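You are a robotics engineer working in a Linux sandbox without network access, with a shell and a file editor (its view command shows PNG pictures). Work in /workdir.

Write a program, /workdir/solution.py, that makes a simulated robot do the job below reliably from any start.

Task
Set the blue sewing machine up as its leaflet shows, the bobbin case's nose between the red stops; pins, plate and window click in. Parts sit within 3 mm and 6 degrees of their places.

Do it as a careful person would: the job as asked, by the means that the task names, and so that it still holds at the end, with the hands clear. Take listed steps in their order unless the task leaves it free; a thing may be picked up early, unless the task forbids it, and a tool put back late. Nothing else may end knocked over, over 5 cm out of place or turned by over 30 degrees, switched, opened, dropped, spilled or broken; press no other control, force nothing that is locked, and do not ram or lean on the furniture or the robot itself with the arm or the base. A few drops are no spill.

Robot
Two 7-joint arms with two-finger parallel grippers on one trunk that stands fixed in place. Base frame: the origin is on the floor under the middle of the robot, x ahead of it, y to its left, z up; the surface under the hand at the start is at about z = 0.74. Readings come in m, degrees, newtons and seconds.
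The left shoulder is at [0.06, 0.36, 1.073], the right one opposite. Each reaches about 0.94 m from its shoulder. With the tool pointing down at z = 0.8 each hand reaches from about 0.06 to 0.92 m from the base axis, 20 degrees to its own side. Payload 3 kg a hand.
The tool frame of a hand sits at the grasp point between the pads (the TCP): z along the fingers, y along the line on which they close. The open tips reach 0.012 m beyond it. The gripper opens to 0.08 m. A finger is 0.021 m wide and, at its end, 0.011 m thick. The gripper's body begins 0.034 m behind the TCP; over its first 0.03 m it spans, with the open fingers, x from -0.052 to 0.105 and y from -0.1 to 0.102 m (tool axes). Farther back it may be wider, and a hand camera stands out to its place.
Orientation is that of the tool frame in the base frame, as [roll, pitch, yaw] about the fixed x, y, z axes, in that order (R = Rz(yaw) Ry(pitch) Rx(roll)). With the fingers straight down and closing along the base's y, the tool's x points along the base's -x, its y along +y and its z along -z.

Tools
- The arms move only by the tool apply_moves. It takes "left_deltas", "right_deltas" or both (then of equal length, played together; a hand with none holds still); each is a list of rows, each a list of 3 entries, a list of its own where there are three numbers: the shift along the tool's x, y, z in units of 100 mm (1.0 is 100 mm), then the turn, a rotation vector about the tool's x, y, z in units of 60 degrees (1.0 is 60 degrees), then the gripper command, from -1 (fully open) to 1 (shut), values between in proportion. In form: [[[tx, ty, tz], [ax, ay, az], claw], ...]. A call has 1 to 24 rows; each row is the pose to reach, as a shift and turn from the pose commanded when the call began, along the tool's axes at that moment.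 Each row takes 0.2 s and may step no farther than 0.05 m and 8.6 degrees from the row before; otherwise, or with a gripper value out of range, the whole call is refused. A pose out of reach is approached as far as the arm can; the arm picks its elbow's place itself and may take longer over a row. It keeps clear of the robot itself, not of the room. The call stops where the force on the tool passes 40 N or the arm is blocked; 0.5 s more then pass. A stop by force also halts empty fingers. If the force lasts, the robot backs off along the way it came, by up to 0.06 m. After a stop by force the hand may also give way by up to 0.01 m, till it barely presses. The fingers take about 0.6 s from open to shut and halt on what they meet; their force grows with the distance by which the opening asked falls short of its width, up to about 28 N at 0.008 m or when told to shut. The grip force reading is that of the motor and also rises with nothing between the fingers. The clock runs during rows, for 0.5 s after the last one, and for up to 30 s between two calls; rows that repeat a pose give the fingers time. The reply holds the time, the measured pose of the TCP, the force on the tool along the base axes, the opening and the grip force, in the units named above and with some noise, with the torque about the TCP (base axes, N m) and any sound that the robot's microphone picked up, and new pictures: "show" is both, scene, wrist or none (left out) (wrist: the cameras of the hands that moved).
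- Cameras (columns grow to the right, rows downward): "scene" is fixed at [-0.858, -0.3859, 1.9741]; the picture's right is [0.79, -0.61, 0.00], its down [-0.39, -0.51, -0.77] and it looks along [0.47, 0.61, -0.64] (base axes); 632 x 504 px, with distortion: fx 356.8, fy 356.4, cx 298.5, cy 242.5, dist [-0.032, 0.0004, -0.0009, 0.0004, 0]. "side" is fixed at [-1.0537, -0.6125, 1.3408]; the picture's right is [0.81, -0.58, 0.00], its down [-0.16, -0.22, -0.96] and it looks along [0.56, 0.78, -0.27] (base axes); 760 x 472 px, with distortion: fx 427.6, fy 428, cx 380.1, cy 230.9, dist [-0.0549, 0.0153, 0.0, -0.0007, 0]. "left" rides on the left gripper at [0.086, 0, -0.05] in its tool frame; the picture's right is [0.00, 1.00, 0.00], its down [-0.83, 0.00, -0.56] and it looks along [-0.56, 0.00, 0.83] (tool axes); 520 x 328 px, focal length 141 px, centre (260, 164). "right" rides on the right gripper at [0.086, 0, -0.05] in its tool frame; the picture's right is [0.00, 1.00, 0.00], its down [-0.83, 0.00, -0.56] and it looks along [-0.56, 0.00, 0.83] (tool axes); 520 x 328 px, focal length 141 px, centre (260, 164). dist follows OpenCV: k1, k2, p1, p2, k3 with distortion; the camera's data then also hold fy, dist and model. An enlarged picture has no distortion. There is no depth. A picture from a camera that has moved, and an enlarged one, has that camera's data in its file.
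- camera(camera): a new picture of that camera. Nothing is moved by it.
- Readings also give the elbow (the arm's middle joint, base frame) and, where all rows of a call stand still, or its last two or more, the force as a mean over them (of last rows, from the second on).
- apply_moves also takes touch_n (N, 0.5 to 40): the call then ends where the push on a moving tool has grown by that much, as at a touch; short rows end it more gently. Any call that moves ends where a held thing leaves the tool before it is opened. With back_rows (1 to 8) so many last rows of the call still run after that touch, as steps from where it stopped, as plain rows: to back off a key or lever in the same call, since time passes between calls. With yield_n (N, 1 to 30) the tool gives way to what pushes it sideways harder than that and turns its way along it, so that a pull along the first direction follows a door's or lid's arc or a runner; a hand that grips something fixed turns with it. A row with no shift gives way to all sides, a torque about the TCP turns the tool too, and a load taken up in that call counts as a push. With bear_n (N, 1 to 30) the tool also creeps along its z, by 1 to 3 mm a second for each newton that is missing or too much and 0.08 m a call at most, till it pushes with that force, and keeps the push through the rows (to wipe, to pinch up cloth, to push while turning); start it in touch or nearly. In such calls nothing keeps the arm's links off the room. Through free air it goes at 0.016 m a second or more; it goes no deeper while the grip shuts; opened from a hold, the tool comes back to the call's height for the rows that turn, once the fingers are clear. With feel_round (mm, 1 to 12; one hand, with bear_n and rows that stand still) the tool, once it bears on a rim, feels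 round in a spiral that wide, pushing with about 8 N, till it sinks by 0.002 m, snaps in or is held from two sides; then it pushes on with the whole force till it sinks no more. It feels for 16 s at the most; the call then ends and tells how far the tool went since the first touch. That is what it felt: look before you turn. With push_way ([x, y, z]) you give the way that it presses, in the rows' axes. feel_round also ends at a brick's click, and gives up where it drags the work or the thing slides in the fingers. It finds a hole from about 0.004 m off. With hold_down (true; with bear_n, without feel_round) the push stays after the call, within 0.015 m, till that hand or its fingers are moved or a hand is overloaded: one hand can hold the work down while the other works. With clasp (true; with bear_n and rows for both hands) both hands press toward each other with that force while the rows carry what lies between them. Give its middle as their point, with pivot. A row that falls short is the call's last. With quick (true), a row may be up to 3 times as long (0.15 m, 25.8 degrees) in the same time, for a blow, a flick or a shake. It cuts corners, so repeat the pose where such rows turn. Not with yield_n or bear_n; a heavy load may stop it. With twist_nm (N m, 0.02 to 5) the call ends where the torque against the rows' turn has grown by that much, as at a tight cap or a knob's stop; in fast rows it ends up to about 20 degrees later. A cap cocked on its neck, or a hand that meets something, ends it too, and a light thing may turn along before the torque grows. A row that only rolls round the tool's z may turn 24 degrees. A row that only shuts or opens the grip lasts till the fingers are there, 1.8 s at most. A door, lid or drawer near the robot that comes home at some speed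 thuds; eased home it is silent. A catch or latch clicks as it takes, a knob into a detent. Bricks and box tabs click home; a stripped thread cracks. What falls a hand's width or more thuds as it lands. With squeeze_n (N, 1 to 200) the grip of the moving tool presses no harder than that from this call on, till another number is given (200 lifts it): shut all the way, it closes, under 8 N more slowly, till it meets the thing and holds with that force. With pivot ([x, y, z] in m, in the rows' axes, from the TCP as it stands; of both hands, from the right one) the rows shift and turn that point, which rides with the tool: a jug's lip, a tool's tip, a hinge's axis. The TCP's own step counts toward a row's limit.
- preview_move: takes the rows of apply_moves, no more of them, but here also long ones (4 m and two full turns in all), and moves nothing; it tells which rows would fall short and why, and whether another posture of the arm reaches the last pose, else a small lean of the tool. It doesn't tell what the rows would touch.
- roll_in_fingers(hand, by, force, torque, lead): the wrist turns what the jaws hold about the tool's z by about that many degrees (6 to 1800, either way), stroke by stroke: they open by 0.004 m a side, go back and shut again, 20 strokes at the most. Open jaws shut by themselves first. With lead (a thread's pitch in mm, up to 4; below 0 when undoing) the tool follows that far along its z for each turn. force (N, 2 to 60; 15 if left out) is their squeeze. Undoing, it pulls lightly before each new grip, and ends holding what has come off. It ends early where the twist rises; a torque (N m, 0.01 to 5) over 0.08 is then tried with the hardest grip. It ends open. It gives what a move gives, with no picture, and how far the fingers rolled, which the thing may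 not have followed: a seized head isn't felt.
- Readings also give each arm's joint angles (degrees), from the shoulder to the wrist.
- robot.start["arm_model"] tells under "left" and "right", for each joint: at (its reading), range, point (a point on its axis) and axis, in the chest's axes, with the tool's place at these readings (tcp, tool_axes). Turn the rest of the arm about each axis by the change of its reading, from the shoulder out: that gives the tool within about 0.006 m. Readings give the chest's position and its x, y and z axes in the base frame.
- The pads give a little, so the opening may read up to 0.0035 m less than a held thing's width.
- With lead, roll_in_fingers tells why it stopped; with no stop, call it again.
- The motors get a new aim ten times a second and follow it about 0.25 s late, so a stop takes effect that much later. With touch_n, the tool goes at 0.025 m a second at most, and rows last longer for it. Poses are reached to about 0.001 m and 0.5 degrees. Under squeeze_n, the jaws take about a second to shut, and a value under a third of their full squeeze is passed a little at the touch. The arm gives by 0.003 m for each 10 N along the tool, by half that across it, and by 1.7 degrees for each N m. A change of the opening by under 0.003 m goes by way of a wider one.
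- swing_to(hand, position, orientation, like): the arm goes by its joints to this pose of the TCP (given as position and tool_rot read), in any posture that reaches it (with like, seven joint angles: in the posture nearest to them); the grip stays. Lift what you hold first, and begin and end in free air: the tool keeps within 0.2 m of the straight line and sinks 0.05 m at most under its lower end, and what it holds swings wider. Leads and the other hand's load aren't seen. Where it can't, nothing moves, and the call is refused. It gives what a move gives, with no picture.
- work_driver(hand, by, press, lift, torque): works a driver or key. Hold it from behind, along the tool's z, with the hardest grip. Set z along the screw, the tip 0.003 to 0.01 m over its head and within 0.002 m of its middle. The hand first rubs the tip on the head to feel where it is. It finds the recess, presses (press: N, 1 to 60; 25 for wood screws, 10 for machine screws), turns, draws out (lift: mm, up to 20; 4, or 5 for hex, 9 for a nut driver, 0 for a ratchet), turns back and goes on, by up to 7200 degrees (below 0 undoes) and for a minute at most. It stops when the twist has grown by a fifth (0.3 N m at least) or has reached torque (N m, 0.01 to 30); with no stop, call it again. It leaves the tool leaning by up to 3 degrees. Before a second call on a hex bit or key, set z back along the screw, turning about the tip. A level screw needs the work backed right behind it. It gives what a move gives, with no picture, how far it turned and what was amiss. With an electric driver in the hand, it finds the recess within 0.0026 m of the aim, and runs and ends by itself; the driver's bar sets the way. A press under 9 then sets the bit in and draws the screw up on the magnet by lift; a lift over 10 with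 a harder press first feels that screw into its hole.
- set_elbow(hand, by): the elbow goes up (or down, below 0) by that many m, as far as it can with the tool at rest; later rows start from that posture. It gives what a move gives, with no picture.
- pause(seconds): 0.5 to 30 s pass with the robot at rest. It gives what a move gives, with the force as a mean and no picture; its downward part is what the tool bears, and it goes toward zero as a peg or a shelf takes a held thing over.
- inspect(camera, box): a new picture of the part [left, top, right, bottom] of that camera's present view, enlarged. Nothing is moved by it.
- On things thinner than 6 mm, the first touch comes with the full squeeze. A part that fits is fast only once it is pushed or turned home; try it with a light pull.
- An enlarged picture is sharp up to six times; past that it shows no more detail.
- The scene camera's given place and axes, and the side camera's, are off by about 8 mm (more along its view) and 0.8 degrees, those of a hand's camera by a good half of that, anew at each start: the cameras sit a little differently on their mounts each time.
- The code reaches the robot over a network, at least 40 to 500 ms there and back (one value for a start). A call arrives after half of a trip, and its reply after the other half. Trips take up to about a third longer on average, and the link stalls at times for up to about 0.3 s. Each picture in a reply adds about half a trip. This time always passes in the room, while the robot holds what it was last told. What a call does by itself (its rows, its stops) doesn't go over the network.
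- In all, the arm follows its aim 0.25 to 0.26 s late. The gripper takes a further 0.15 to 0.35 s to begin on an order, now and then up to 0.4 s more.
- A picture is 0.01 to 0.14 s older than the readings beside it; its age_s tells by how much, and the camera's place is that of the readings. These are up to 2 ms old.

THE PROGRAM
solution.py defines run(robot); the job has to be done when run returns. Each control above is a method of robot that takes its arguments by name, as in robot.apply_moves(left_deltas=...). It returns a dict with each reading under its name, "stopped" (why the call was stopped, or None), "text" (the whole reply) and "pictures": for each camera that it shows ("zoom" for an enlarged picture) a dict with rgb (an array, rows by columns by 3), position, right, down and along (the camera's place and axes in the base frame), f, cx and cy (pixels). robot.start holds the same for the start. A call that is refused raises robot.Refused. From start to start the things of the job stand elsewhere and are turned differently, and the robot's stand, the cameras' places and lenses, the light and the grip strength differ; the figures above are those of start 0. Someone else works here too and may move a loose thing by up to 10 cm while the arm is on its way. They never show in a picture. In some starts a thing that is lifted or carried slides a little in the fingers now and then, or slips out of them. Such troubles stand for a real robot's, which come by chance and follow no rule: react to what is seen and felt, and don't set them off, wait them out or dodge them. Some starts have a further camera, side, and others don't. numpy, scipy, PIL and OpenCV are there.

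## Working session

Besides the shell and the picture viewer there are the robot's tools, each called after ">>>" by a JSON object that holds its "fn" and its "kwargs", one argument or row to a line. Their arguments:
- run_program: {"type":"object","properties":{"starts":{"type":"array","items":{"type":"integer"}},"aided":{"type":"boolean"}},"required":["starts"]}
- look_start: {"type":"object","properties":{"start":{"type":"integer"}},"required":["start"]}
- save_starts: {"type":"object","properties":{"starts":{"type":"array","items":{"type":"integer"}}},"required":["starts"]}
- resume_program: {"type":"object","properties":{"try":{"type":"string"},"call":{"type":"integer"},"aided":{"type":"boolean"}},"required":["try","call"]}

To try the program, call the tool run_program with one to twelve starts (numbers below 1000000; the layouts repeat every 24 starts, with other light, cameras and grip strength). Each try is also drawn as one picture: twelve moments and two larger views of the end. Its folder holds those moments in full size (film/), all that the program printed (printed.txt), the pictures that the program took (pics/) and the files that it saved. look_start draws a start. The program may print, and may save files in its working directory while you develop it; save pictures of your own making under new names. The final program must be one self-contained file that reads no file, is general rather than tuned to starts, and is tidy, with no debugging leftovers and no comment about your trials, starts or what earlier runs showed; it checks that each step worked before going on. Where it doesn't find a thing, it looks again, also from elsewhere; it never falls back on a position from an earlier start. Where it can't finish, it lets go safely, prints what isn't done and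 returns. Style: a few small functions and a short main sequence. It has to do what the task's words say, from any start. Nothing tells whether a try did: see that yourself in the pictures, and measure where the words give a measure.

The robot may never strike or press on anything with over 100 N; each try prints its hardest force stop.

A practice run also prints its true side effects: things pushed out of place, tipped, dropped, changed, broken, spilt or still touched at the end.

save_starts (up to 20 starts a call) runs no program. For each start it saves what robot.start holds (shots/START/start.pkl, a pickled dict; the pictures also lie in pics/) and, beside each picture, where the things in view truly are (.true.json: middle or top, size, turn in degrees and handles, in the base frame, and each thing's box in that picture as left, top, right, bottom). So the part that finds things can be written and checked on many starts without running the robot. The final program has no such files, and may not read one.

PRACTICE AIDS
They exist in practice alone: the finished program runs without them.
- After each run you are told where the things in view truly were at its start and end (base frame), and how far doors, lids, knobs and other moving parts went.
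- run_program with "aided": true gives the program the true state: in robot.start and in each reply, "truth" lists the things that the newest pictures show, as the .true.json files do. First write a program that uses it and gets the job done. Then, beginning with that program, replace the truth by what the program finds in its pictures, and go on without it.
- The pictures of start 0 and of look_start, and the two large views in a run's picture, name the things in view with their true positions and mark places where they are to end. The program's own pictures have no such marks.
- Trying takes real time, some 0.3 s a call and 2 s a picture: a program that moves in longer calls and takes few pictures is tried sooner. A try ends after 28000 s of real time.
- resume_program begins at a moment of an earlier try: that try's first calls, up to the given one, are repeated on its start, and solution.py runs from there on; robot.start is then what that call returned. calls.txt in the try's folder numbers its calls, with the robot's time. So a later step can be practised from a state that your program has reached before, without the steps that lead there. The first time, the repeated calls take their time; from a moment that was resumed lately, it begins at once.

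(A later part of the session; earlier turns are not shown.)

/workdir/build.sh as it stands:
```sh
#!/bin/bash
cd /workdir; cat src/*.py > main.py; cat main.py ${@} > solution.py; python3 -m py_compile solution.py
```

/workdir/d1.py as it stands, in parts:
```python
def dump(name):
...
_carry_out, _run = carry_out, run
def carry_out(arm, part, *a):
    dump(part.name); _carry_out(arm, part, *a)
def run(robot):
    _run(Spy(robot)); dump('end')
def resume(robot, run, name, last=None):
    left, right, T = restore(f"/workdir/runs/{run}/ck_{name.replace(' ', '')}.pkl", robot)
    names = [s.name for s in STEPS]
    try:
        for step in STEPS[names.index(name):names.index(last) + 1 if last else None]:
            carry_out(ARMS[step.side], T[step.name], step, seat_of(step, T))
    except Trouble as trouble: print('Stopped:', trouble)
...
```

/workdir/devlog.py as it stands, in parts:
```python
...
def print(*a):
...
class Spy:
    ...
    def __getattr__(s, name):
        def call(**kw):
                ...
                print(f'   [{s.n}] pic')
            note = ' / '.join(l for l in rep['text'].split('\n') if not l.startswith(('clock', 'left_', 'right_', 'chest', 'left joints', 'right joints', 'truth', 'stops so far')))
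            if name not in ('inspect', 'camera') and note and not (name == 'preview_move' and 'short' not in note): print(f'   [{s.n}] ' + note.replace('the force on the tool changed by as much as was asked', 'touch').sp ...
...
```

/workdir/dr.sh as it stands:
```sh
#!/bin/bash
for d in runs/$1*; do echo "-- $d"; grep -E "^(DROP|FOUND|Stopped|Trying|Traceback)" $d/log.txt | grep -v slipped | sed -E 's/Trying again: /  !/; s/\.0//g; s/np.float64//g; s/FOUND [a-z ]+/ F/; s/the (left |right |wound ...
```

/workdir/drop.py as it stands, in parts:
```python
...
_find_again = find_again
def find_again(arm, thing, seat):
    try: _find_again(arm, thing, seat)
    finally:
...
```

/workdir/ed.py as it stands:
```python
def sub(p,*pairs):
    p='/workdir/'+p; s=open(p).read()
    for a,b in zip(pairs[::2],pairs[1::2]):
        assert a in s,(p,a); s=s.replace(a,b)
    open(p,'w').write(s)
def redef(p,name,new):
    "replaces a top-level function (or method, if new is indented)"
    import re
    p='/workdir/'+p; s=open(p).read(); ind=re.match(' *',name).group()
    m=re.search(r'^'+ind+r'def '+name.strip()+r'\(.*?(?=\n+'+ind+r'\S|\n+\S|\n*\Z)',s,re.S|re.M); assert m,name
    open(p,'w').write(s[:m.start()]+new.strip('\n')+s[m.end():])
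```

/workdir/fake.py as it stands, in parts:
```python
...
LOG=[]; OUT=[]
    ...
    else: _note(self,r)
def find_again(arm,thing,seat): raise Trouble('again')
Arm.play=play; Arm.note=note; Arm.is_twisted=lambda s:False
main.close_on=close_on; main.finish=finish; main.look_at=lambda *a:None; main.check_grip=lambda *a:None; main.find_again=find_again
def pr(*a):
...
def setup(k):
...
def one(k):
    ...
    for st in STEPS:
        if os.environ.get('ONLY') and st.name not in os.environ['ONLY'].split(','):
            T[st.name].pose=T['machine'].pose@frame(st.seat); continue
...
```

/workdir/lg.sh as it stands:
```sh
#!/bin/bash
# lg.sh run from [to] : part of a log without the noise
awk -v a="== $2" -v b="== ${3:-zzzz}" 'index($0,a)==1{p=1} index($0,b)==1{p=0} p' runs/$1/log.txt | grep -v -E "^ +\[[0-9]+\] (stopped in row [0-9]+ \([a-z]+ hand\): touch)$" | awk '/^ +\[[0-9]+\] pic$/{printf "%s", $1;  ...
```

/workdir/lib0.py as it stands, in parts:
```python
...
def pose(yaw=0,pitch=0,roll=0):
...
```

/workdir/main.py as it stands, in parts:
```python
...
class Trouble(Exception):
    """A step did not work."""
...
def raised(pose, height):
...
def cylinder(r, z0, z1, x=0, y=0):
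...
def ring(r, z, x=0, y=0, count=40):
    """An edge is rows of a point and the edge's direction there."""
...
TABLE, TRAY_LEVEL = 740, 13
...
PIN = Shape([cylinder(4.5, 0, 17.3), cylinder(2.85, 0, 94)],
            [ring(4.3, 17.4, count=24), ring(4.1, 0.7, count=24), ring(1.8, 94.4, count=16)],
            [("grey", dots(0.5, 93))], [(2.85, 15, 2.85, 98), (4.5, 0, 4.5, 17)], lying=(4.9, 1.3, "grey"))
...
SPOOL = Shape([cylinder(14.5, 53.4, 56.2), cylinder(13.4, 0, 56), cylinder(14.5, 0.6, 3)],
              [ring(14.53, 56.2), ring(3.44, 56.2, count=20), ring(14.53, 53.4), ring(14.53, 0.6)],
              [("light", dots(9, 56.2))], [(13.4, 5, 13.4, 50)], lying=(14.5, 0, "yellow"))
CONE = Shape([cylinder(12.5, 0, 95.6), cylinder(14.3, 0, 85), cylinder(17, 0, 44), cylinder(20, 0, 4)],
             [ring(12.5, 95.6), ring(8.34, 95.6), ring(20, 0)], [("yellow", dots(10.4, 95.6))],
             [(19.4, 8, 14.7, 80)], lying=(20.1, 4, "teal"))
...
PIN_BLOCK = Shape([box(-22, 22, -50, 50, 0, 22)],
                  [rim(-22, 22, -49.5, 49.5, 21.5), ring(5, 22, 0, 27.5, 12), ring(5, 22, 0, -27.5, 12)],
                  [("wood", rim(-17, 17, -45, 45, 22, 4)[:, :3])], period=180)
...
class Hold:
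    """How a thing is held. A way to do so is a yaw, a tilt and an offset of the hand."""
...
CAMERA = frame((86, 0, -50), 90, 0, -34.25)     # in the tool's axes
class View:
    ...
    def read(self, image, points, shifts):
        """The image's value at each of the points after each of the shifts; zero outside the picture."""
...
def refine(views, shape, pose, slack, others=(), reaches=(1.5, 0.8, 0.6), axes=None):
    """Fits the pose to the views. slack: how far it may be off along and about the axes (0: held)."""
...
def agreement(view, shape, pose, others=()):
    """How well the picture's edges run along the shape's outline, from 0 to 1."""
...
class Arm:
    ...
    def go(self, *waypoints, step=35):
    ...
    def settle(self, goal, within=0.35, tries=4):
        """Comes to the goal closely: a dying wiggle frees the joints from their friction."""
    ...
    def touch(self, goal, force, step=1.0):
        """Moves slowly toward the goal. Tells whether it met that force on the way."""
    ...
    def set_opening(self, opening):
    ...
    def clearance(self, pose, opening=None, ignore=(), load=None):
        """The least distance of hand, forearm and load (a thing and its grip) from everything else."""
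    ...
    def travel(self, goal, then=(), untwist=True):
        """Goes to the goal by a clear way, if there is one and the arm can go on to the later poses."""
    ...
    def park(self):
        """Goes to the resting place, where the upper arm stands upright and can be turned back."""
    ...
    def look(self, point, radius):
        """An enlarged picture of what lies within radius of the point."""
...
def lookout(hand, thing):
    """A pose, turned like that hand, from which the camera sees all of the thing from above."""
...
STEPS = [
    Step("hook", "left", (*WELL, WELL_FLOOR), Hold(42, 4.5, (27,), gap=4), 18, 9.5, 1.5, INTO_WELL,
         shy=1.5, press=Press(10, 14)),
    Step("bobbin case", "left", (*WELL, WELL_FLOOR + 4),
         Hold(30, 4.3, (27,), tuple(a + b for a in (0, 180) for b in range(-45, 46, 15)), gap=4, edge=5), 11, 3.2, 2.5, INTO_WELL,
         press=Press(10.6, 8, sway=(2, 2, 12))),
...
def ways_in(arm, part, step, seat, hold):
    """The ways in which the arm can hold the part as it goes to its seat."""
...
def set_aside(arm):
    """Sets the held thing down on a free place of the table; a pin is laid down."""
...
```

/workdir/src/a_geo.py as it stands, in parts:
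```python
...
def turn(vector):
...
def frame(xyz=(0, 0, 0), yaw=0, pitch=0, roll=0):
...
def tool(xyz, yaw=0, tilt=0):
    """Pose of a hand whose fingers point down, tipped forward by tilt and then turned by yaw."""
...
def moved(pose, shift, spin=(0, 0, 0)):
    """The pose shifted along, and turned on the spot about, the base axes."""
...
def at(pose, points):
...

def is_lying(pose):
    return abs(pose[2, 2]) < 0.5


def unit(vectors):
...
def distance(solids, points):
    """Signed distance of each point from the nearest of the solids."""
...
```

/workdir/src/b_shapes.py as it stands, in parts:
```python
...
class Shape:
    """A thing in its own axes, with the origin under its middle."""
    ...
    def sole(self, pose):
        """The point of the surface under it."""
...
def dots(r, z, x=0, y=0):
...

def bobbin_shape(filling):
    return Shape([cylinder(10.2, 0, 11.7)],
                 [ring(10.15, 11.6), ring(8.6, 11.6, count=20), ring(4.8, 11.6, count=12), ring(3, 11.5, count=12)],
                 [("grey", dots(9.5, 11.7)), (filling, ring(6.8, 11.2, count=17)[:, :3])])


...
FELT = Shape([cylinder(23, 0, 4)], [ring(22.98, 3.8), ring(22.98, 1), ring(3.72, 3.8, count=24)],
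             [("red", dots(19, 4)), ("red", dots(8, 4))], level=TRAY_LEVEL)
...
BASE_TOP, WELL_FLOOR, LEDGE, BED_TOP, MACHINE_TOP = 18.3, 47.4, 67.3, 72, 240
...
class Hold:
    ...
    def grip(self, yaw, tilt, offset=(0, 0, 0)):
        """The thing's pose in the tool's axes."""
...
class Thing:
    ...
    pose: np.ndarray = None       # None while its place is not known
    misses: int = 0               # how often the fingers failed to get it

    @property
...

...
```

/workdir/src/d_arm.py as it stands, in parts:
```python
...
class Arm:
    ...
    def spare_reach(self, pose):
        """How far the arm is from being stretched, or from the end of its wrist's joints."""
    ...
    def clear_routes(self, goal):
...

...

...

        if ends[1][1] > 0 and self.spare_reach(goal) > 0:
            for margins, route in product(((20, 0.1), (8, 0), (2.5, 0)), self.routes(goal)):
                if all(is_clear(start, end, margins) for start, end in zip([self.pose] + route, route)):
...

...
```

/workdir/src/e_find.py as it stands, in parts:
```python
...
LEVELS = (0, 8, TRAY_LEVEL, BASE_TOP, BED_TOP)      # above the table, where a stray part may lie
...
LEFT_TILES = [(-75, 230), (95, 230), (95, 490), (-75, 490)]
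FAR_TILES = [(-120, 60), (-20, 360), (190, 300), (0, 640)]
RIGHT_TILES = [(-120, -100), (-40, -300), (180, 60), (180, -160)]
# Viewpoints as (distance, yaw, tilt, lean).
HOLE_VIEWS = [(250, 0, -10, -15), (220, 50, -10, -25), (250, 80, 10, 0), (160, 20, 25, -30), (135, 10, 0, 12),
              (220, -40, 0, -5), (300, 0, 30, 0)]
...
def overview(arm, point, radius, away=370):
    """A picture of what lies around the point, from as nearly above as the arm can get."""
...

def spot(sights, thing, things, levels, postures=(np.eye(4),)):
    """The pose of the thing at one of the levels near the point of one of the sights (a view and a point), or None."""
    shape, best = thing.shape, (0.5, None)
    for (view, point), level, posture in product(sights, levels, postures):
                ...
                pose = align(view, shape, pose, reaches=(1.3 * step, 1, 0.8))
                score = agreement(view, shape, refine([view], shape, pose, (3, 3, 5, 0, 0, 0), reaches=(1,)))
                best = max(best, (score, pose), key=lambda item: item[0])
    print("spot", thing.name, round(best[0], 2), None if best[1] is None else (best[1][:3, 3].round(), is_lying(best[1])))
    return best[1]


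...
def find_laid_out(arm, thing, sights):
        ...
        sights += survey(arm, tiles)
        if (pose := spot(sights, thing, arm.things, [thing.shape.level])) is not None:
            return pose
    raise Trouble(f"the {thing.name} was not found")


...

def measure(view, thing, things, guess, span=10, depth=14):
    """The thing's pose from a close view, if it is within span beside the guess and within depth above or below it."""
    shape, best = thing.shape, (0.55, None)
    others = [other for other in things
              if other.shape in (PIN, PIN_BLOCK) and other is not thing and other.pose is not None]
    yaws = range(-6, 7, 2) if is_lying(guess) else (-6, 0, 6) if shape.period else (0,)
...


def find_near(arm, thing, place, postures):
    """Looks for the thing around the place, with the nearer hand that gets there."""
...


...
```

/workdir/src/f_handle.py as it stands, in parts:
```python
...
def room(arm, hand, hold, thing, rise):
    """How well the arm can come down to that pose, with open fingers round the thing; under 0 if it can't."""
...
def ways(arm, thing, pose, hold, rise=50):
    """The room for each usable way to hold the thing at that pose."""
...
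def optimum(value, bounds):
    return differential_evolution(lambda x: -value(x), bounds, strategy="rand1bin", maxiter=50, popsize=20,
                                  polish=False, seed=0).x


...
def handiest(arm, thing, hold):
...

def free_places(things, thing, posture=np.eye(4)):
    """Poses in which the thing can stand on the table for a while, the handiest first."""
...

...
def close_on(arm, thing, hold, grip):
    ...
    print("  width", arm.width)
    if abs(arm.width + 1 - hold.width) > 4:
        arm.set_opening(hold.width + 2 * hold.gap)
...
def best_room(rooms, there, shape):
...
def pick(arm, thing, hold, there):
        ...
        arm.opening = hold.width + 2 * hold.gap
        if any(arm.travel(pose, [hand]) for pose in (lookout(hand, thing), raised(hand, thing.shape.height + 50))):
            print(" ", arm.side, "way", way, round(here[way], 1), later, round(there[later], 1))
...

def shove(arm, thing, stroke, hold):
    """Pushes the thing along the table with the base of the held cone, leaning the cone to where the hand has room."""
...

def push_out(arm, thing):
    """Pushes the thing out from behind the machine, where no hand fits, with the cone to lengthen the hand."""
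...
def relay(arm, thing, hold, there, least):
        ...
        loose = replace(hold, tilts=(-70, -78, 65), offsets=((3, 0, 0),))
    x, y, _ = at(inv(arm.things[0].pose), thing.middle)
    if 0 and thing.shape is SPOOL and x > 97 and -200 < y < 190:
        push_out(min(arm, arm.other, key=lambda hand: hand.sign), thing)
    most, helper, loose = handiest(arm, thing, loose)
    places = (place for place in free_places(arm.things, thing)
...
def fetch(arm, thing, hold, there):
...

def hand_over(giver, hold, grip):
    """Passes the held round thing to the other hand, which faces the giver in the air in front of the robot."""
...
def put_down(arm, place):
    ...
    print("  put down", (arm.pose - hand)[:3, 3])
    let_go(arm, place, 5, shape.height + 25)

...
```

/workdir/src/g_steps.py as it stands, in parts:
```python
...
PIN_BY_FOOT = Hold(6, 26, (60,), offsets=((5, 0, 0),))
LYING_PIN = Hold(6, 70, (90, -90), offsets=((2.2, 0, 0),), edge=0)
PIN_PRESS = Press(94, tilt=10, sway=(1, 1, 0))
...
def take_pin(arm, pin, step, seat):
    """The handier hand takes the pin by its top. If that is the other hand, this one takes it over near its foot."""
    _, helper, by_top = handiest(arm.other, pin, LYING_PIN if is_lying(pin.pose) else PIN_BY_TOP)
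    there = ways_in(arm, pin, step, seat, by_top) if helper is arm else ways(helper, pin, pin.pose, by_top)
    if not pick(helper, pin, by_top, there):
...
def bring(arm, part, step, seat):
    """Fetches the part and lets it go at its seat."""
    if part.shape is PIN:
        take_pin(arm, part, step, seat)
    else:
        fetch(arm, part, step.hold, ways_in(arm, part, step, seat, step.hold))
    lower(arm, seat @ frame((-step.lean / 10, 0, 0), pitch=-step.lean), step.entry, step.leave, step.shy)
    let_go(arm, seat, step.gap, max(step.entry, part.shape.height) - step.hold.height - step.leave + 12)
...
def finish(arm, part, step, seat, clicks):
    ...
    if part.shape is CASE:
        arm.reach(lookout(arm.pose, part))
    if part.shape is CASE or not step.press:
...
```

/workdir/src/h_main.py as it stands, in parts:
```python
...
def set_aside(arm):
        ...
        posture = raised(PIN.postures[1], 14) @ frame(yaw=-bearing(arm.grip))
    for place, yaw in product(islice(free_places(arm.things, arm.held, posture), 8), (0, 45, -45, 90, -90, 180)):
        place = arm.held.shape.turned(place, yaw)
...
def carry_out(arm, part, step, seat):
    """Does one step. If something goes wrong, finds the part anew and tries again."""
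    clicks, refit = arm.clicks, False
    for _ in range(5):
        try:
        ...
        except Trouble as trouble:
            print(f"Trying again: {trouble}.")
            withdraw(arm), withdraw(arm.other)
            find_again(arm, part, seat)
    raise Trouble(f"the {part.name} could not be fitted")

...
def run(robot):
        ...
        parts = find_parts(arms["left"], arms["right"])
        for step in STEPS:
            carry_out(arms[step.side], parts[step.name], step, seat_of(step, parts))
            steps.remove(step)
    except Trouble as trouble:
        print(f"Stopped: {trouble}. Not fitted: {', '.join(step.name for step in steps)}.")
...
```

```bash
cd /workdir && cp -r src src_044 && python3 - <<'P'
from ed import *
redef('src/f_handle.py','shove','''
def shove(arm, thing, stroke):
    """Pushes the thing along the table with the rim of the held cone, which leans to where the hand has room."""
    ahead = unit(stroke)
    contact = frame(thing.pose[:3, 3] - thing.shape.radius * ahead + (0, 0, 26), azimuth(stroke))

    def hand(x, shift):
        return moved(contact @ frame(0, 0, *x[1:]) @ frame((-19, 0, 0), x[0]) @ inv(arm.grip), shift)

    def value(x):
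        poses = [hand(x, shift) for shift in (stroke, -7 * ahead)]
        reach = min(map(arm.spare_reach, poses))
        return reach - 50 if reach < -15 else min(reach, *(arm.clearance(pose, ignore=[thing]) for pose in poses))

    best = optimum(value, [(0, 360), (-30, -6), (-25, 25)])
    print("  shove", value(best), best, stroke)
    start = hand(best, -7 * ahead)
    if not arm.travel(start):
        arm.reach(moved(start, at(arm.things[0].pose, (*CORNER, 0)) + (0, 0, 120) - start[:3, 3] * (1, 1, 0) - (0, 0, TABLE) + (0, 0, 0)))
        arm.reach(start)
    arm.touch(hand(best, stroke), 8, 4)
    pushed = moved(thing.pose, (arm.pose - hand(best, 0))[:3, 3] * (1, 1, 0))
    arm.go(moved(arm.pose, -7 * ahead))
    seen = measure(arm.look(thing.shape.middle(pushed), 40), thing, arm.things, pushed, 12, 0)
    thing.pose = pushed if seen is None else seen


def next_stroke(arm, thing):
    """A short and clear way along the table that brings the thing nearer to the machine's corner, or None."""
    way = at(arm.things[0].pose, (*CORNER, 0)) - thing.pose[:3, 3]
    others = [other for other in arm.things if other not in (thing, arm.held)]
    for angle in (0, 15, -15, 30, -30, 45, -45) if norm(way) > 10 else ():
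        stroke = turn((0, 0, angle)) @ way * min(1, 30 / norm(way)) * (1, 1, 0)
        points = np.vstack([at(moved(thing.pose, share * stroke), thing.shape.points) for share in (0.5, 1)])
        if all(other.distance(points).min() > 4 for other in others):
            return stroke
''')
redef('src/f_handle.py','push_out','''
def push_out(arm, thing, cone):
    """If the thing stands behind the machine, where no hand fits, pushes it out with the cone to lengthen the hand."""
    x, y, _ = at(inv(arm.things[0].pose), thing.middle)
    if x < 105 or y > 215 or max(ways(arm.other, thing, thing.pose, REACHING).values(), default=0) > 5:
        return
    fetch(arm, cone, CONE_BY_TIP, dict.fromkeys(product((0,), CONE_BY_TIP.tilts, CONE_BY_TIP.offsets), 12))
    check_grip(arm)
    for _ in range(8):
        if (stroke := next_stroke(arm, thing)) is not None:
            shove(arm, thing, stroke)
    set_aside(arm)
''')
sub('src/f_handle.py','''    x, y, _ = at(inv(arm.things[0].pose), thing.middle)
    if 0 and thing.shape is SPOOL and x > 97 and -200 < y < 190:
        push_out(min(arm, arm.other, key=lambda hand: hand.sign), thing)
''','','''def shove(''','''CORNER = (95, 197)      # beside the machine, where the left hand gets at things
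CONE_BY_TIP = Hold(25.5, 85.5, (-15, 0))
REACHING = Hold(27, 30, (0, 27, 40, 50))


def shove(''',
'''arm.reach(moved(start, at(arm.things[0].pose, (*CORNER, 0)) + (0, 0, 120) - start[:3, 3] * (1, 1, 0) - (0, 0, TABLE) + (0, 0, 0)))''',
'''arm.reach(moved(start, at(arm.things[0].pose, (*CORNER, 50)) + (0, 30, 0) - thing.pose[:3, 3]))''')
sub('src/a_geo.py','''def is_lying(''','''def azimuth(vector):
    return np.degrees(np.arctan2(vector[1], vector[0]))


def is_lying(''')
sub('src/e_find.py','other.shape in (PIN, PIN_BLOCK) and','other.shape in (PIN, PIN_BLOCK, CONE) and')
sub('fake.py',"main.close_on=close_on;","main.measure=lambda *a:None; Arm.look=lambda *a:None; main.close_on=close_on;",
"        if os.environ.get('ONLY') and","""        if st.name=='right pin':
            LOG.clear(); OUT.clear()
            try: main.push_out(R,T['spool'],T['cone'])
            except Trouble as e:
                OUT.append('FAIL '+str(e))
                for a in L,R: a.held=None; a.pose=tool((570,430*a.sign,1140))
            if OUT: lines.append('push '+' '.join(OUT)+str(at(inv(T['machine'].pose),T['spool'].middle).round()))
        if os.environ.get('ONLY') and""")
P
./build.sh; time ONLY=spool,cone OMP_NUM_THREADS=1 python3 fake.py 1 4 12 16 17 18
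```

```text
-- 1 cpu 94
push r330/-15:10 S3[45, -9, -10] S12[27, -7, 1] S11[19, -16, -3][ 95. 197.  28.]
spool     len 1105 high  675 zmax 345 xmin -110 l165/40:5 r105/-35:12
cone      len  668 high  559 zmax 349 xmin  -70 r0/-35:12
-- 4 cpu 210
push l0/0:12 r90/-15:12 S14[58, -17, 4] S8[71, -12, 13] S3[6, -19, -17] FAIL there is no place to set the cone down[ 95. 197.  28.]
spool     len  838 high  482 zmax 337 xmin  -70 l298/44:8 r75/-35:12
cone      len  928 high  466 zmax 337 xmin  -70 l280/-59:5 r75/-35:12
-- 12 cpu 117
push l60/0:12 r90/-15:12 S2[63, -12, -3] S-0[58, -18, -2] FAIL the right hand has no clear way to [836. -36. 904.][134. 131.  28.]
spool     len    0 high    0 zmax   0 xmin    0 !! neither hand can get at the spool. FAIL
cone      len    0 high    0 zmax   0 xmin    0 !! neither hand can get at the cone. FAIL
-- 16 cpu 109
push r0/-15:12 S6[55, -11, -6] S7[30, -10, 0] S8[21, -24, -9][ 95. 197.  28.]
spool     len 1167 high  416 zmax 337 xmin -110 l300/27:7 r105/-35:12
cone      len  668 high  559 zmax 349 xmin  -70 r90/-35:12
-- 17 cpu 84
push l30/0:12 r90/-15:12 S13[26, -6, 2] S9[28, -16, -1][ 95. 197.  28.]
spool     len 1095 high  675 zmax 345 xmin -110 l30/27:5 r105/-35:12
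cone      len  669 high  560 zmax 349 xmin  -70 r0/-35:12
-- 18 cpu 227
push r150/-15:12 S21[63, -9, 5] S19[57, -16, 5] S11[75, -7, 15] S7[26, -15, -1] FAIL there is no place to set the cone down[ 95. 197.  28.]
spool     len  838 high  482 zmax 337 xmin  -70 r320/-59:7 r75/-35:12
cone      len   40 high    0 zmax  61 xmin  132 r345/-15:6 !! the right hand has no clear way to [588. -41. 854.]. FAIL
real	8m44.664s
user	14m1.540s
sys	0m0.229s
```

```bash
cd /workdir && python3 - <<'P'
from ed import *
redef('src/f_handle.py','shove','''
def pushing_pose(arm, thing, ahead, shift, yaws):
    """The roomiest pose from which the rim of the held cone pushes the thing ahead, and its yaw within that range."""
    contact = frame(thing.pose[:3, 3] + (shift - thing.shape.radius) * ahead + (0, 0, 27), azimuth(ahead))

    def hand(x):
        return contact @ frame(0, 0, *x[1:]) @ frame((-19, 0, 0), x[0] - azimuth(ahead)) @ inv(arm.grip)

    def value(x):
        reach = 1.5 * arm.spare_reach(hand(x))
        return reach - 50 if reach < -15 else min(reach, arm.clearance(hand(x), ignore=[thing]))

    best = optimum(value, [yaws, (-30, -6), (-25, 25)])
    print("  shove", value(best), best)
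    return hand(best), best[0]


def shove(arm, thing, stroke, yaws):
    """Pushes the thing along the table and looks where it has got to. Gives the yaws to go on with."""
    ahead = unit(stroke)
    start, yaw = pushing_pose(arm, thing, ahead, -7, yaws)
    end, yaw = pushing_pose(arm, thing, ahead, norm(stroke), (yaw - 15, yaw + 15))
    arm.reach(start)
    arm.touch(end, 8, 4)
    pushed = moved(thing.pose, stroke + (arm.pose - end)[:3, 3] * (1, 1, 0))
    arm.go(moved(arm.pose, -7 * ahead))
    seen = measure(arm.look(thing.shape.middle(pushed), 40), thing, arm.things, pushed, 12, 0)
    thing.pose = pushed if seen is None else seen
    return yaw - 20, yaw + 20
''')
sub('src/f_handle.py','''    for _ in range(8):
        if (stroke := next_stroke(arm, thing)) is not None:
            shove(arm, thing, stroke)
''','''    yaws = 0, 360
    for _ in range(8):
        if (stroke := next_stroke(arm, thing)) is not None:
            yaws = shove(arm, thing, stroke, yaws)
''','''polish=False, seed=0).x''','''atol=0.2, polish=False, seed=0).x''')
redef('src/d_arm.py','    routes','''
    def way_out(self, pose):
        """Short steps that lead from a tight place into the open."""
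        def margin(step):
            return min(self.clearance(step), self.spare_reach(step)) + step[2, 3] / 50

        path = [pose]
        while len(path) < 16 and margin(path[-1]) < 50 + pose[2, 3] / 50:
            length = np.clip(2 * self.clearance(path[-1]), 15, 35)
            shifts = length * unit(np.array(list(product((-1, -0.3, 0, 0.3, 1), (-1, 0, 1), (0, 1)))))
            step = max((moved(path[-1], shift) for shift in shifts if shift.any()), key=margin)
            path.append(max((moved(step, 0, spin) for spin in [(0, 0, 0), *np.eye(3) * 3, *np.eye(3) * -3]), key=margin))
        return path[1:]

    def routes(self, goal, is_tight):
        """Ways to the goal: straight, or across at some height, nearer to the robot at either end if need be."""
        def exits(pose, way_out, height):
            level = raised(pose, TABLE + height - pose[2, 3])
            yield from ([], [level])
            for back in np.outer((70, 110, 160), unit((self.shoulder - pose[:3, 3]) * (1, 1, 0))):
                yield from ([moved(pose, back), moved(level, back)], [moved(level, back)])
            if way_out:
                yield from (way_out + rest for rest in exits(way_out[-1], [], height))

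        ends = [(pose, self.way_out(pose) if is_tight else []) for pose in (self.pose, goal)]
        return sorted(([*start, *end[::-1], goal] for height in (70, 100, 130, 170, 220, 300, 380, 440)
                       for start, end in product(*(exits(*end, height) for end in ends))), key=self.cost)
''')
sub('src/d_arm.py','''        if ends[1][1] > 0 and self.spare_reach(goal) > 0:
            for margins, route in product(((20, 0.1), (8, 0), (2.5, 0)), self.routes(goal)):''','''        for is_tight in (False, True) if ends[1][1] > 0 and self.spare_reach(goal) > 0 else ():
            for margins, route in product(((20, 0.1), (8, 0), (2.5, 0)), self.routes(goal, is_tight)):''')
P
./build.sh; time ONLY=spool,cone OMP_NUM_THREADS=1 python3 fake.py 12 4 18 1
```

```text
-- 12 cpu 96
push l60/0:12 r90/-15:12 S9[171, -6, -2] S8[180, -12, -1] S9[179, -10, -1] S4[180, -19, -1] S4[176, -21, 5] S-1[178, -23, 6] S1[182, -13, -9] S-4[182, -22, -10][ 95. 197.  28.]
spool     len 1193 high  416 zmax 337 xmin -110 l90/27:4 r105/-35:12
cone      len  667 high  559 zmax 349 xmin  -70 r0/-35:12
-- 4 cpu 83
push l0/0:12 r90/-15:12 S24[177, -9, 6] S19[182, -16, 7] S16[185, -10, 13] S9[181, -13, 13] S11[197, -7, 1] S9[210, -18, -9][ 95. 197.  28.]
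spool     len 1168 high  416 zmax 337 xmin -110 l270/27:8 r105/-35:12
cone      len  667 high  558 zmax 349 xmin  -70 r0/-35:12
-- 18 cpu 78
push r150/-15:12 S27[163, -7, 5] S27[170, -12, 7] S28[167, -11, 6] S22[172, -14, 9] S19[179, -6, 15] S12[180, -7, 16] S19[192, -9, 4] S16[184, -17, 0][ 95. 197.  28.]
spool     len 1181 high  416 zmax 337 xmin -110 l105/27:7 r105/-35:12
cone      len  668 high  559 zmax 349 xmin  -70 r0/-35:12
-- 1 cpu 76
push r330/-15:10 S12[136, -8, -17] S16[148, -16, -16] S19[161, -6, -1] S24[174, -13, 1] S26[173, -10, 2] S20[188, -8, 14][ 95. 197.  28.]
spool     len 1105 high  675 zmax 345 xmin -110 l165/40:5 r105/-35:12
cone      len  668 high  559 zmax 349 xmin  -70 r255/-35:12
real	2m53.292s
user	5m33.021s
sys	0m0.174s
```

```bash
cd /workdir && cat > t48.py <<'P'
from fake import *
def one(k):
    L,R,T=setup(k); M=T['machine'].pose; out=[]
    for st in STEPS[:6]: T[st.name].pose=M@frame(st.seat)
    for st in STEPS[6:8]:
        seat=M@frame(st.seat); s=f'{k} {M[:2,3].round()} {st.name[:5]} '
        for h,t in ((26,60),(30,68),(30,75),(45,75),(60,75),(60,90),(45,-60),(60,-75),(60,-90),(79,40)):
            hold=Hold(6,h,(t,),offsets=((2.2,0,0),),edge=0)
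            w=ways_in(R,T[st.name],st,seat,hold); b=max(w,key=w.get,default=(0,))
            s+=f'{h}/{t}:{w.get(b,0):.0f}@{b[0]} '
        T[st.name].pose=seat; out.append(s)
    return '\n'.join(out)
if __name__=='__main__':
    with Pool(2) as P:
        for r in P.imap(one,(1,3,5,6,23)): print(r)
P
OMP_NUM_THREADS=1 python3 t48.py
```

```text
1 [ 658. -300.] right 26/60:9@330 30/68:5@315 30/75:0@0 45/75:0@45 60/75:3@45 60/90:0@0 45/-60:12@75 60/-75:12@75 60/-90:12@75 79/40:12@0 
1 [ 658. -300.] left  26/60:9@330 30/68:6@330 30/75:0@315 45/75:0@315 60/75:3@315 60/90:0@0 45/-60:12@90 60/-75:12@90 60/-90:1@75 79/40:12@0 
3 [ 658. -150.] right 26/60:12@330 30/68:9@330 30/75:0@315 45/75:0@315 60/75:3@330 60/90:0@0 45/-60:12@90 60/-75:12@90 60/-90:12@105 79/40:12@0 
3 [ 658. -150.] left  26/60:12@345 30/68:6@330 30/75:0@315 45/75:8@330 60/75:9@330 60/90:0@0 45/-60:12@105 60/-75:12@105 60/-90:4@120 79/40:12@0 
5 [ 708. -250.] right 26/60:12@330 30/68:6@330 30/75:0@315 45/75:0@45 60/75:3@45 60/90:0@0 45/-60:12@90 60/-75:12@90 60/-90:12@105 79/40:12@0 
5 [ 708. -250.] left  26/60:10@345 30/68:6@330 30/75:0@315 45/75:2@330 60/75:5@330 60/90:0@0 45/-60:12@105 60/-75:12@105 60/-90:0@0 79/40:12@0 
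6 [ 758. -150.] right 26/60:12@330 30/68:12@330 30/75:6@330 45/75:7@330 60/75:8@330 60/90:0@0 45/-60:12@120 60/-75:12@120 60/-90:8@105 79/40:12@0 
6 [ 758. -150.] left  26/60:12@345 30/68:10@345 30/75:2@345 45/75:11@330 60/75:12@330 60/90:0@0 45/-60:12@135 60/-75:12@135 60/-90:4@120 79/40:12@0 
23 [ 758. -200.] right 26/60:12@330 30/68:10@330 30/75:3@330 45/75:5@330 60/75:6@330 60/90:0@0 45/-60:12@120 60/-75:12@120 60/-90:12@105 79/40:12@0 
23 [ 758. -200.] left  26/60:12@345 30/68:8@345 30/75:0@315 45/75:8@330 60/75:9@330 60/90:0@0 45/-60:12@120 60/-75:12@120 60/-90:0@0 79/40:12@0 
```

```bash
cd /workdir && grep -v -E " pic$|hardest" runs/044_start21/log.txt | grep -n -B12 -A6 -E "passed|force on the tool" | cut -c1-220 | sed 's/np.float64//g' | head -70
```

```text
238-  left way (180, -90, (2.2, 0, 0)) 11.4 (180, -90, (2.2, 0, 0)) 11.4
239-  measure left pin [-0.16 -0.96  0.  ] 0.0 0.81
240-  width 4.4
241-Trying again: the left hand has no clear way to [ 568.  -39. 1010.].
242-  held 4.4 agree 0.49 0.62 shift 0 [1.13 1.62 1.58] [-0.27 -0.47  0.  ]
243-  put down [ 0.57  0.52 -3.05]
244-spot left pin 0.76 (array([510., -44., 745.]), np.True_)
245-FOUND left pin ([-114.0, 289.0, 4.0], 91) TRUE [([-112.0, 289.0, 4.0], 91), ([158.0, 169.0, 69.0], 0)]
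246-  left way (0, 90, (2.2, 0, 0)) 7.6 (0, 90, (2.2, 0, 0)) 7.6
247-  measure left pin [0.06 0.1  0.  ] -0.0 0.85
248-  width 4.6
249-  held 4.6 agree 0.54 0.54 shift 0 [0. 0. 0.] [ 0.  0. -0.]
250:Trying again: the right hand was stopped: stopped in row 3 (right hand): the force on the tool passed its limit at 40 N (the readings are from after the stop); the commanded pose is now the measured one.
251-  held 4.9 agree 0.67 0.67 shift 0 [0. 0. 0.] [0. 0. 0.]
252-  put down [-0.34  0.16 -2.5 ]
253-spot left pin 0.77 (array([516., -45., 745.]), np.True_)
254-FOUND left pin ([-109.0, 289.0, 4.0], 91) TRUE [([-108.0, 289.0, 4.0], 91), ([158.0, 169.0, 69.0], 0), ([-90.0, 261.0, 237.0], 15)]
255-  left way (0, 90, (2.2, 0, 0)) 12.0 (0, 90, (2.2, 0, 0)) 12.0
256-  measure left pin [ 0.17 -0.26  0.  ] 0.0 0.83
257-  width 4.6
258-  held 4.6 agree 0.47 0.47 shift 0 [0. 0. 0.] [-0. -0. -0.]
259:Trying again: the right hand was stopped: stopped in row 3 (right hand): the force on the tool passed its limit at 40 N (the readings are from after the stop); the commanded pose is now the measured one.
260-  held 4.6 agree 0.68 0.68 shift 0 [0. 0. 0.] [ 0. -0.  0.]
261-  put down [ 0.2  -0.46 -3.  ]
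262-spot left pin 0.79 (array([514., -43., 745.]), np.True_)
263-FOUND left pin ([-111.0, 290.0, 4.0], 91) TRUE [([-110.0, 290.0, 4.0], 91), ([158.0, 169.0, 69.0], 0), ([-90.0, 261.0, 237.0], 15)]
264-  left way (0, 90, (2.2, 0, 0)) 12.0 (0, 90, (2.2, 0, 0)) 12.0
265-  measure left pin [ 0.48 -0.71  0.  ] 0.0 0.85
```

```bash
cd /workdir && cat > t49.py <<'P'
from fake import *
for k in (0,6,23,14,1):
    L,R,T=setup(k); M=T['machine'].pose; c=T['bobbin case']; c.pose=M@frame(STEPS[1].seat)
    s=''
    for tilt in (27,35,42):
        P=lookout(tool(0,0,tilt),c); s+=f' | {tilt}: {at(inv(M),P[:3,3]).round()} c{L.clearance(P,8):.0f} r{L.spare_reach(P):.0f}'
        P=lookout(tool(0,-20,tilt),c); s+=f' c{L.clearance(P,8):.0f} r{L.spare_reach(P):.0f}'
    print(k,s)
P
python3 t49.py; ./lg.sh 044_start6 "bobbin case" "wound" | grep -v hardest | head -30
```

```text
0  | 27: [ -2. 105. 183.] c-1 r124 c-12 r135 | 35: [-12. 105. 190.] c6 r138 c-2 r120 | 42: [-22. 105. 196.] c10 r121 c8 r88
6  | 27: [ -2. 105. 183.] c-1 r75 c-12 r83 | 35: [-12. 105. 190.] c6 r99 c-2 r110 | 42: [-22. 105. 196.] c10 r119 c8 r100
23  | 27: [ -2. 105. 183.] c-1 r46 c-12 r55 | 35: [-12. 105. 190.] c6 r70 c-2 r83 | 42: [-22. 105. 196.] c10 r89 c8 r104
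14  | 27: [ -2. 105. 183.] c-1 r54 c-12 r65 | 35: [-12. 105. 190.] c6 r76 c-2 r91 | 42: [-22. 105. 196.] c10 r94 c8 r113
1  | 27: [ -2. 105. 183.] c-1 r54 c-12 r67 | 35: [-12. 105. 190.] c6 r75 c-2 r93 | 42: [-22. 105. 196.] c10 r92 c8 r114
== bobbin case: call 81, clock 124, cpu 16
  left way (0, 27, (0, 0, 0)) 12.0 (0, 27, (0, 0, 0)) 12
[84]  measure bobbin case [-0.62 -0.44  0.  ] 0.0 0.93
  width 28.6
[93]  held 28.6 agree 0.33 0.33 shift 0 [0. 0. 0.] [ 0.  0. -4.]
  lowered [-1.17 -0.37  3.1 ]
  lowered [ 0.83 -0.37  4.1 ]
  pressed [-0.21 -0.42  0.04] 0
Trying again: the left hand has no clear way to [756. -45. 923.].
[113]  measure bobbin case [ 1.   -0.44  0.  ] 2.5 0.75
FOUND bobbin case ([-17.0, 105.0, 57.0], 0) TRUE [([-12.0, 104.0, 57.0], 0)]
Trying again: neither hand can get at the bobbin case.
[118]  measure bobbin case [ 0.79 -0.71  0.  ] 2.5 0.75
FOUND bobbin case ([-17.0, 104.0, 57.0], 0) TRUE [([-12.0, 104.0, 57.0], 0)]
  pressed [ 0.79 -1.52  0.04] 0
Trying again: the left hand has no clear way to [756. -45. 923.].
[128]  measure bobbin case [ 0.21 -0.96  0.  ] 2.0 0.74
FOUND bobbin case ([-18.0, 104.0, 57.0], 0) TRUE [([-12.0, 104.0, 57.0], 0)]
Trying again: neither hand can get at the bobbin case.
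[133]  measure bobbin case [ 0.83 -1.09  0.  ] 2.0 0.72
FOUND bobbin case ([-17.0, 104.0, 57.0], 0) TRUE [([-12.0, 104.0, 57.0], 0)]
  pressed [ 1.09 -1.42 -0.06] 0
Trying again: the left hand has no clear way to [756. -45. 923.].
[143]  measure bobbin case [ 0.19 -0.67  0.  ] 2.0 0.74
FOUND bobbin case ([-18.0, 104.0, 57.0], 0) TRUE [([-12.0, 104.0, 57.0], 0)]
Stopped: the bobbin case could not be fitted
```

```bash
cd /workdir && python3 - <<'P'
from ed import *
# ---- shapes
sub('src/b_shapes.py','''def bobbin_shape(filling):
    return Shape([cylinder(10.2, 0, 11.7)],
                 [ring(10.15, 11.6), ring(8.6, 11.6, count=20), ring(4.8, 11.6, count=12), ring(3, 11.5, count=12)],
                 [("grey", dots(9.5, 11.7)), (filling, ring(6.8, 11.2, count=17)[:, :3])])''',
'''def bobbin_shape(filling):
    return Shape([cylinder(10.2, 0, 11.7)],
                 [ring(10.15, 11.6), ring(8.6, 11.6, count=20), ring(4.8, 11.6, count=12), ring(3, 11.5, count=12)],
                 [("grey", dots(9.5, 11.7)), (filling, ring(6.8, 11.2, count=17)[:, :3])], lying=(10.2, 0, filling))''',
'''    misses: int = 0               # how often the fingers failed to get it
''','''    seat: np.ndarray = None       # the pose in which it is to end
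    misses: int = 0               # how often the fingers failed to get it
''')
# ---- finding
sub('src/e_find.py','''def spot(sights, thing, things, levels, postures=(np.eye(4),)):
    """The pose of the thing at one of the levels near the point of one of the sights (a view and a point), or None."""
    shape, best = thing.shape, (0.5, None)''','''def spot(sights, thing, things, levels, postures=(np.eye(4),)):
    """Poses, the best first, in which sights (views and their points) seem to show the thing at one of the levels."""
    shape, found = thing.shape, []''',
'''                score = agreement(view, shape, refine([view], shape, pose, (3, 3, 5, 0, 0, 0), reaches=(1,)))
                best = max(best, (score, pose), key=lambda item: item[0])
    print("spot", thing.name, round(best[0], 2), None if best[1] is None else (best[1][:3, 3].round(), is_lying(best[1])))
    return best[1]
''','''                found.append((agreement(view, shape, refine([view], shape, pose, (3, 3, 5, 0, 0, 0), reaches=(1,))), pose))
    found.sort(key=lambda item: -item[0])
    print("spot", thing.name, *[f"{s:.2f}{at(inv(things[0].pose), shape.middle(p)).round()}{'L' * int(is_lying(p))}" for s, p in found[:3] if s > 0.4])
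    return [pose for score, pose in found if score > 0.5]
''',
'''        if (pose := spot(sights, thing, arm.things, [thing.shape.level])) is not None:
            return pose
''','''        for pose in spot(sights, thing, arm.things, [thing.shape.level]):
            return pose
''',
'''def measure(view, thing, things, guess, span=10, depth=14):''','''def measure(view, thing, things, guess, span=10, depth=14, least=0.55):''',
'''shape, best = thing.shape, (0.55, None)''','''shape, best = thing.shape, (least, None)''',
'''RIGHT_TILES = [(-120, -100), (-40, -300), (180, 60), (180, -160)]
''','''RIGHT_TILES = [(-120, -100), (-40, -300), (180, 60), (180, -160)]
TOP_TILES = [(50, -90, MACHINE_TOP), (50, 70, MACHINE_TOP)]
''')
s=open('src/e_find.py').read(); s=s[:s.index('def find_near(')]+'''def look_down(arm, point, radius, away):
    """A picture from above by the nearer hand that gets there, or None."""
    for looker in sorted((arm, arm.other), key=lambda hand: norm(hand.shoulder - point)):
        looker.other.park()
        if view := overview(looker, point, radius, away):
            return view


def look_closely(arm, thing, guess, span, depth=0):
    """The thing's pose if a close look shows it near the guess, or None."""
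    shape = thing.shape
    if view := look_down(arm, shape.middle(guess), max(shape.radius, shape.height / 2) + 25, 200 + shape.height / 2):
        return measure(view, thing, arm.things, guess, span, depth, 0.62)


def find_anywhere(arm, thing, last, postures):
    """Looks for the thing around the place where it last was, and then all over the table and the machine."""
    tiles = [(*tile, 0) for tile in LEFT_TILES + FAR_TILES + RIGHT_TILES] + TOP_TILES
    points, tried = sorted(at(arm.things[0].pose, tiles), key=lambda point: norm(point - last)), []
    for point in [np.r_[last[:2], TABLE]] + points:
        if view := look_down(arm, point, 120, 370):
            levels = LEVELS if point[2] < TABLE + 1 else (MACHINE_TOP, MACHINE_TOP + 4)
            for guess in spot([(view, point)], thing, arm.things, levels, postures)[:4]:
                if all(norm(thing.shape.middle(guess) - place) > 8 for place in tried):
                    tried.append(thing.shape.middle(guess))
                    if (pose := look_closely(arm, thing, guess, 10, 14)) is not None:
                        return pose


def find_in_block(arm, pin):
    """The pin's pose if it stands in its block, or None."""
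    block = next(thing for thing in arm.things if thing.shape is PIN_BLOCK)
    if (pose := find_anywhere(arm, block, block.middle, block.shape.postures)) is not None:
        for other in arm.things:
            if other.shape is PIN and other.pose is not None and block.distance(other.pose[:3, 3]) < 0:
                other.pose = pose @ inv(block.pose) @ other.pose
        block.pose = pose
    for y in (-27.5, 27.5):
        if (pose := look_closely(arm, pin, block.pose @ frame((0, y, 6)), 6)) is not None:
            return pose


def find_again(arm, thing):
    """Looks for a thing at its seat if it last was there, and otherwise wherever it may have got to."""
    shape, last, thing.pose = thing.shape, thing.pose, None
    was_at_seat = thing.seat is not None and norm((last - thing.seat)[:2, 3]) < 40
    if was_at_seat:
        thing.pose = look_closely(arm, thing, thing.seat, 15)
    if thing.pose is None and shape is PIN and last[2, 3] < TABLE + 25 and not is_lying(last):
        thing.pose = find_in_block(arm, thing)
    if thing.pose is None:
        thing.pose = find_anywhere(arm, thing, shape.middle(last), shape.postures[shape is PIN:])
    if thing.pose is None and not was_at_seat:
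        raise Trouble(f"the {thing.name} was not found")
    thing.pose = thing.seat if thing.pose is None else thing.pose


'''
open('src/e_find.py','w').write(s)
# ---- handling
redef('src/f_handle.py','free_places','''
def free_places(things, thing, postures):
    """Poses in which the thing can rest on the table for a while, the handiest first."""
    others = [other for other in things if other is not thing and other.pose is not None]
    spots = sorted(product(range(-150, 100, 40), range(-30, 500, 40)), key=lambda p: norm(np.subtract(p, (-70, 215))))
    for (x, y), posture in product(spots, postures):
        pose = things[0].pose @ frame((x, y, 0)) @ posture
        if min(other.distance(at(pose, thing.shape.points)).min() for other in others) > 20:
            yield pose
''')
redef('src/f_handle.py','lookout','''
def face(arm, thing, hand, then=()):
    """Brings the camera, turned as on that hand, to where it sees the thing from above. Tells whether it got there."""
    camera = hand @ CAMERA
    away = max(150, 2.8 * thing.shape.radius) + thing.shape.height / 2
    best = moved(hand, thing.middle - away * unit(camera[:3, 2] - (0, 0, 0.9)) - camera[:3, 3])
    poses = best, moved(best, 30 * unit(arm.shoulder - best[:3, 3])), raised(hand, thing.shape.height + 50)
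    return any(arm.travel(pose, then) for pose in poses if arm.clearance(pose) > 3 or pose is poses[-1])
''')
sub('src/f_handle.py','''if any(arm.travel(pose, [hand]) for pose in (lookout(hand, thing), raised(hand, thing.shape.height + 50))):''','''if face(arm, thing, hand, [hand]):''',
'''    if abs(arm.width + 1 - hold.width) > 4:''','''    if not -4 - abs(hold.roll) / 2 < arm.width + 1 - hold.width < 4:''')
redef('src/f_handle.py','relay','''
def loosened(thing, hold):
    """A hold that will do to move the thing, and the postures in which it can then be set down."""
    shape, yaws = thing.shape, range(0, 360, 45)
    if shape is PIN:
        return hold, [frame(yaw=yaw) @ PIN.postures[1] for yaw in yaws]
    if is_lying(thing.pose):
        width = 2 * (shape.middle(thing.pose) - shape.sole(thing.pose))[2]
        hold = Hold(width, shape.height / 2 - 9, (-60, -68, -76, 60), offsets=((3, 0, 0),), edge=0)
        return hold, [frame((0, 0, max(0, 20 - shape.height / 2)), yaw) for yaw in yaws]
    if 8 < shape.height < 20 and thing.pose[2, 3] > TABLE + 30:
        hold = replace(hold, offsets=((0, 0, shape.height - hold.height - 3.7),))
    return hold if shape is FELT else replace(hold, tilts=(0, 15, -15, 27, -27, 40, -40, 50, -50)), [np.eye(4)]


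def relay(arm, thing, hold, there, least):
    """Lets the hand that has most room, and more than least, set the thing where the arm can grip it as it needs."""
    loose, postures = loosened(thing, hold)
    most, helper, loose = handiest(arm, thing, loose)
    places = (place for place in free_places(arm.things, thing, postures)
              if is_lying(thing.pose) and thing.shape.period or best_room(ways(arm, thing, place, hold), there, thing.shape) > 3)
    for place in islice(places, 4 * len(postures) * (most > least)):
        if pick(helper, thing, loose, ways(helper, thing, place, loose)):
            return put_down(helper, place)
''')
redef('src/f_handle.py','hand_over','''
def meet(giver, grip):
    """Carries the held thing to the lowest place where the other hand, facing the giver, can take it with that grip."""
    thing, taker = giver.held, giver.other
    giver.grip = giver.grip @ frame(yaw=bearing(giver.grip) - bearing(grip) + 180)
    tilt = np.degrees(np.arccos(giver.grip[2, :3] @ grip[2, :3])) / 2
    for z, y, x in product((150, 190, 230), (300, 260), (-50, -90)):
        hand = tool(at(giver.things[0].pose, (x, y, z)), -90 * taker.sign, tilt)
        poses = (giver, hand @ grip @ inv(giver.grip)), (taker, hand), (taker, hand @ frame((0, 0, -90)))
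        if all(min(arm.spare_reach(pose), arm.clearance(pose, ignore=[thing])) > 20 for arm, pose in poses):
            if giver.travel(poses[0][1]):
                return
    raise Trouble(f"the hands have no room to pass the {thing.name}")


def hand_over(giver, hold, grip):
    """Passes the held round thing to the other hand."""
    thing, taker = giver.held, giver.other
    meet(giver, grip)
    check_grip(giver)
    taker.opening = hold.width + 20
    hand = thing.pose @ inv(grip)
    taker.reach(hand @ frame((0, 0, -90)))
    taker.go(hand @ frame((0, 0, -25)))
    taker.touch(hand, 4, 3)
    taker.settle(hand, 0.7, 1)
    close_on(taker, thing, hold, grip)
    giver.held = None
    giver.set_opening(hold.width + 20)
    giver.go(giver.pose @ frame((0, 0, -90)))
    giver.park()
''')
sub('src/f_handle.py','''    let_go(arm, place, 5, shape.height + 25)''','''    let_go(arm, raised(place, TABLE - shape.sole(place)[2]), 5, shape.height + 25)''')
sub('src/g_steps.py','''LYING_PIN = Hold(6, 70, (90, -90), offsets=((2.2, 0, 0),), edge=0)''','''LYING_PIN = Hold(6, 72, (-90, -82, -75), offsets=((2.7, 0, 0),), edge=-10.5)''',
'''    _, helper, by_top = handiest(arm.other, pin, LYING_PIN if is_lying(pin.pose) else PIN_BY_TOP)
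''','''    _, helper, by_top = handiest(arm.other, pin, PIN_BY_TOP)
''','''    if part.shape is PIN:
        take_pin(arm, part, step, seat)
    else:
        fetch(arm, part, step.hold, ways_in(arm, part, step, seat, step.hold))
''','''    if part.shape is PIN and not is_lying(part.pose):
        take_pin(arm, part, step, seat)
    else:
        hold = LYING_PIN if part.shape is PIN else step.hold
        fetch(arm, part, hold, ways_in(arm, part, step, seat, hold))
''','''        arm.reach(lookout(arm.pose, part))''','''        face(arm, part, arm.pose)''')
sub('src/h_main.py','free_places(arm.things, arm.held, posture)','free_places(arm.things, arm.held, [posture])',
'''def carry_out(''','''def recover(arm, trouble, *things):
    print(f"Trying again: {trouble}.")
    withdraw(arm)
    withdraw(arm.other)
    for thing in things:
        find_again(arm, thing)


def free_spool(arm, spool, cone):
    for _ in range(3):
        try:
            return push_out(arm, spool, cone)
        except Trouble as trouble:
            recover(arm, trouble, cone, spool)


def carry_out(''','''            print(f"Trying again: {trouble}.")
            withdraw(arm), withdraw(arm.other)
            find_again(arm, part, seat)
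''','''            recover(arm, trouble, part)
''','''    clicks, refit = arm.clicks, False
''','''    clicks, refit, part.seat = arm.clicks, False, seat
''','''        for step in STEPS:
            carry_out(''','''        for step in STEPS:
            if step.name == "right pin":
                free_spool(arms["right"], parts["spool"], parts["cone"])
            carry_out(''')
sub('fake.py','def find_again(arm,thing,seat)','def find_again(arm,thing)')
sub('drop.py','def find_again(arm, thing, seat)','def find_again(arm, thing)','_find_again(arm, thing, seat)','_find_again(arm, thing)')
sub('d1.py','''def run(robot):
    _run(''','''_free = free_spool
def free_spool(*a):
    dump('push'); _free(*a)
def run(robot):
    _run(''','''    names = [s.name for s in STEPS]
    try:
''','''    names = [s.name for s in STEPS]
    try:
        if name == 'push': free_spool(right, T['spool'], T['cone']); name = 'right pin'
''')
sub('devlog.py',"'truth', 'stops so far')","'truth', 'stops so far', 'hardest press')")
P
./build.sh; time OMP_NUM_THREADS=1 ONLY="right pin,left pin,attachment" python3 fake.py 3 19 14 21
```

```text
-- 3 cpu 7
ttachment len  471 high    0 zmax  52 xmin -125 l90/0:12
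right pin len  804 high  585 zmax 266 xmin  -50 l255/30:11
left pin  len  677 high  498 zmax 263 xmin  -50 l240/40:12
-- 19 cpu 9
ttachment len  757 high    0 zmax 116 xmin -118 l90/0:12
right pin len  790 high  553 zmax 266 xmin  -50 l285/30:10
left pin  len  663 high  498 zmax 265 xmin  -50 l255/40:12
-- 14 cpu 31
ttachment len  734 high    0 zmax  52 xmin -151 l90/0:5
right pin len  434 high    0 zmax  68 xmin -165 l325/75:5 !! the hands have no room to pass the right pin. FAIL
left pin  len  731 high  505 zmax 263 xmin  -50 l345/40:5
-- 21 cpu 31
ttachment len  761 high  531 zmax 166 xmin -118 l270/0:11
right pin len  553 high  434 zmax 287 xmin   52 r173/-3:6
left pin  len  712 high  496 zmax 265 xmin  -50 l270/40:8
real	0m40.523s
user	1m18.024s
sys	0m0.091s
```

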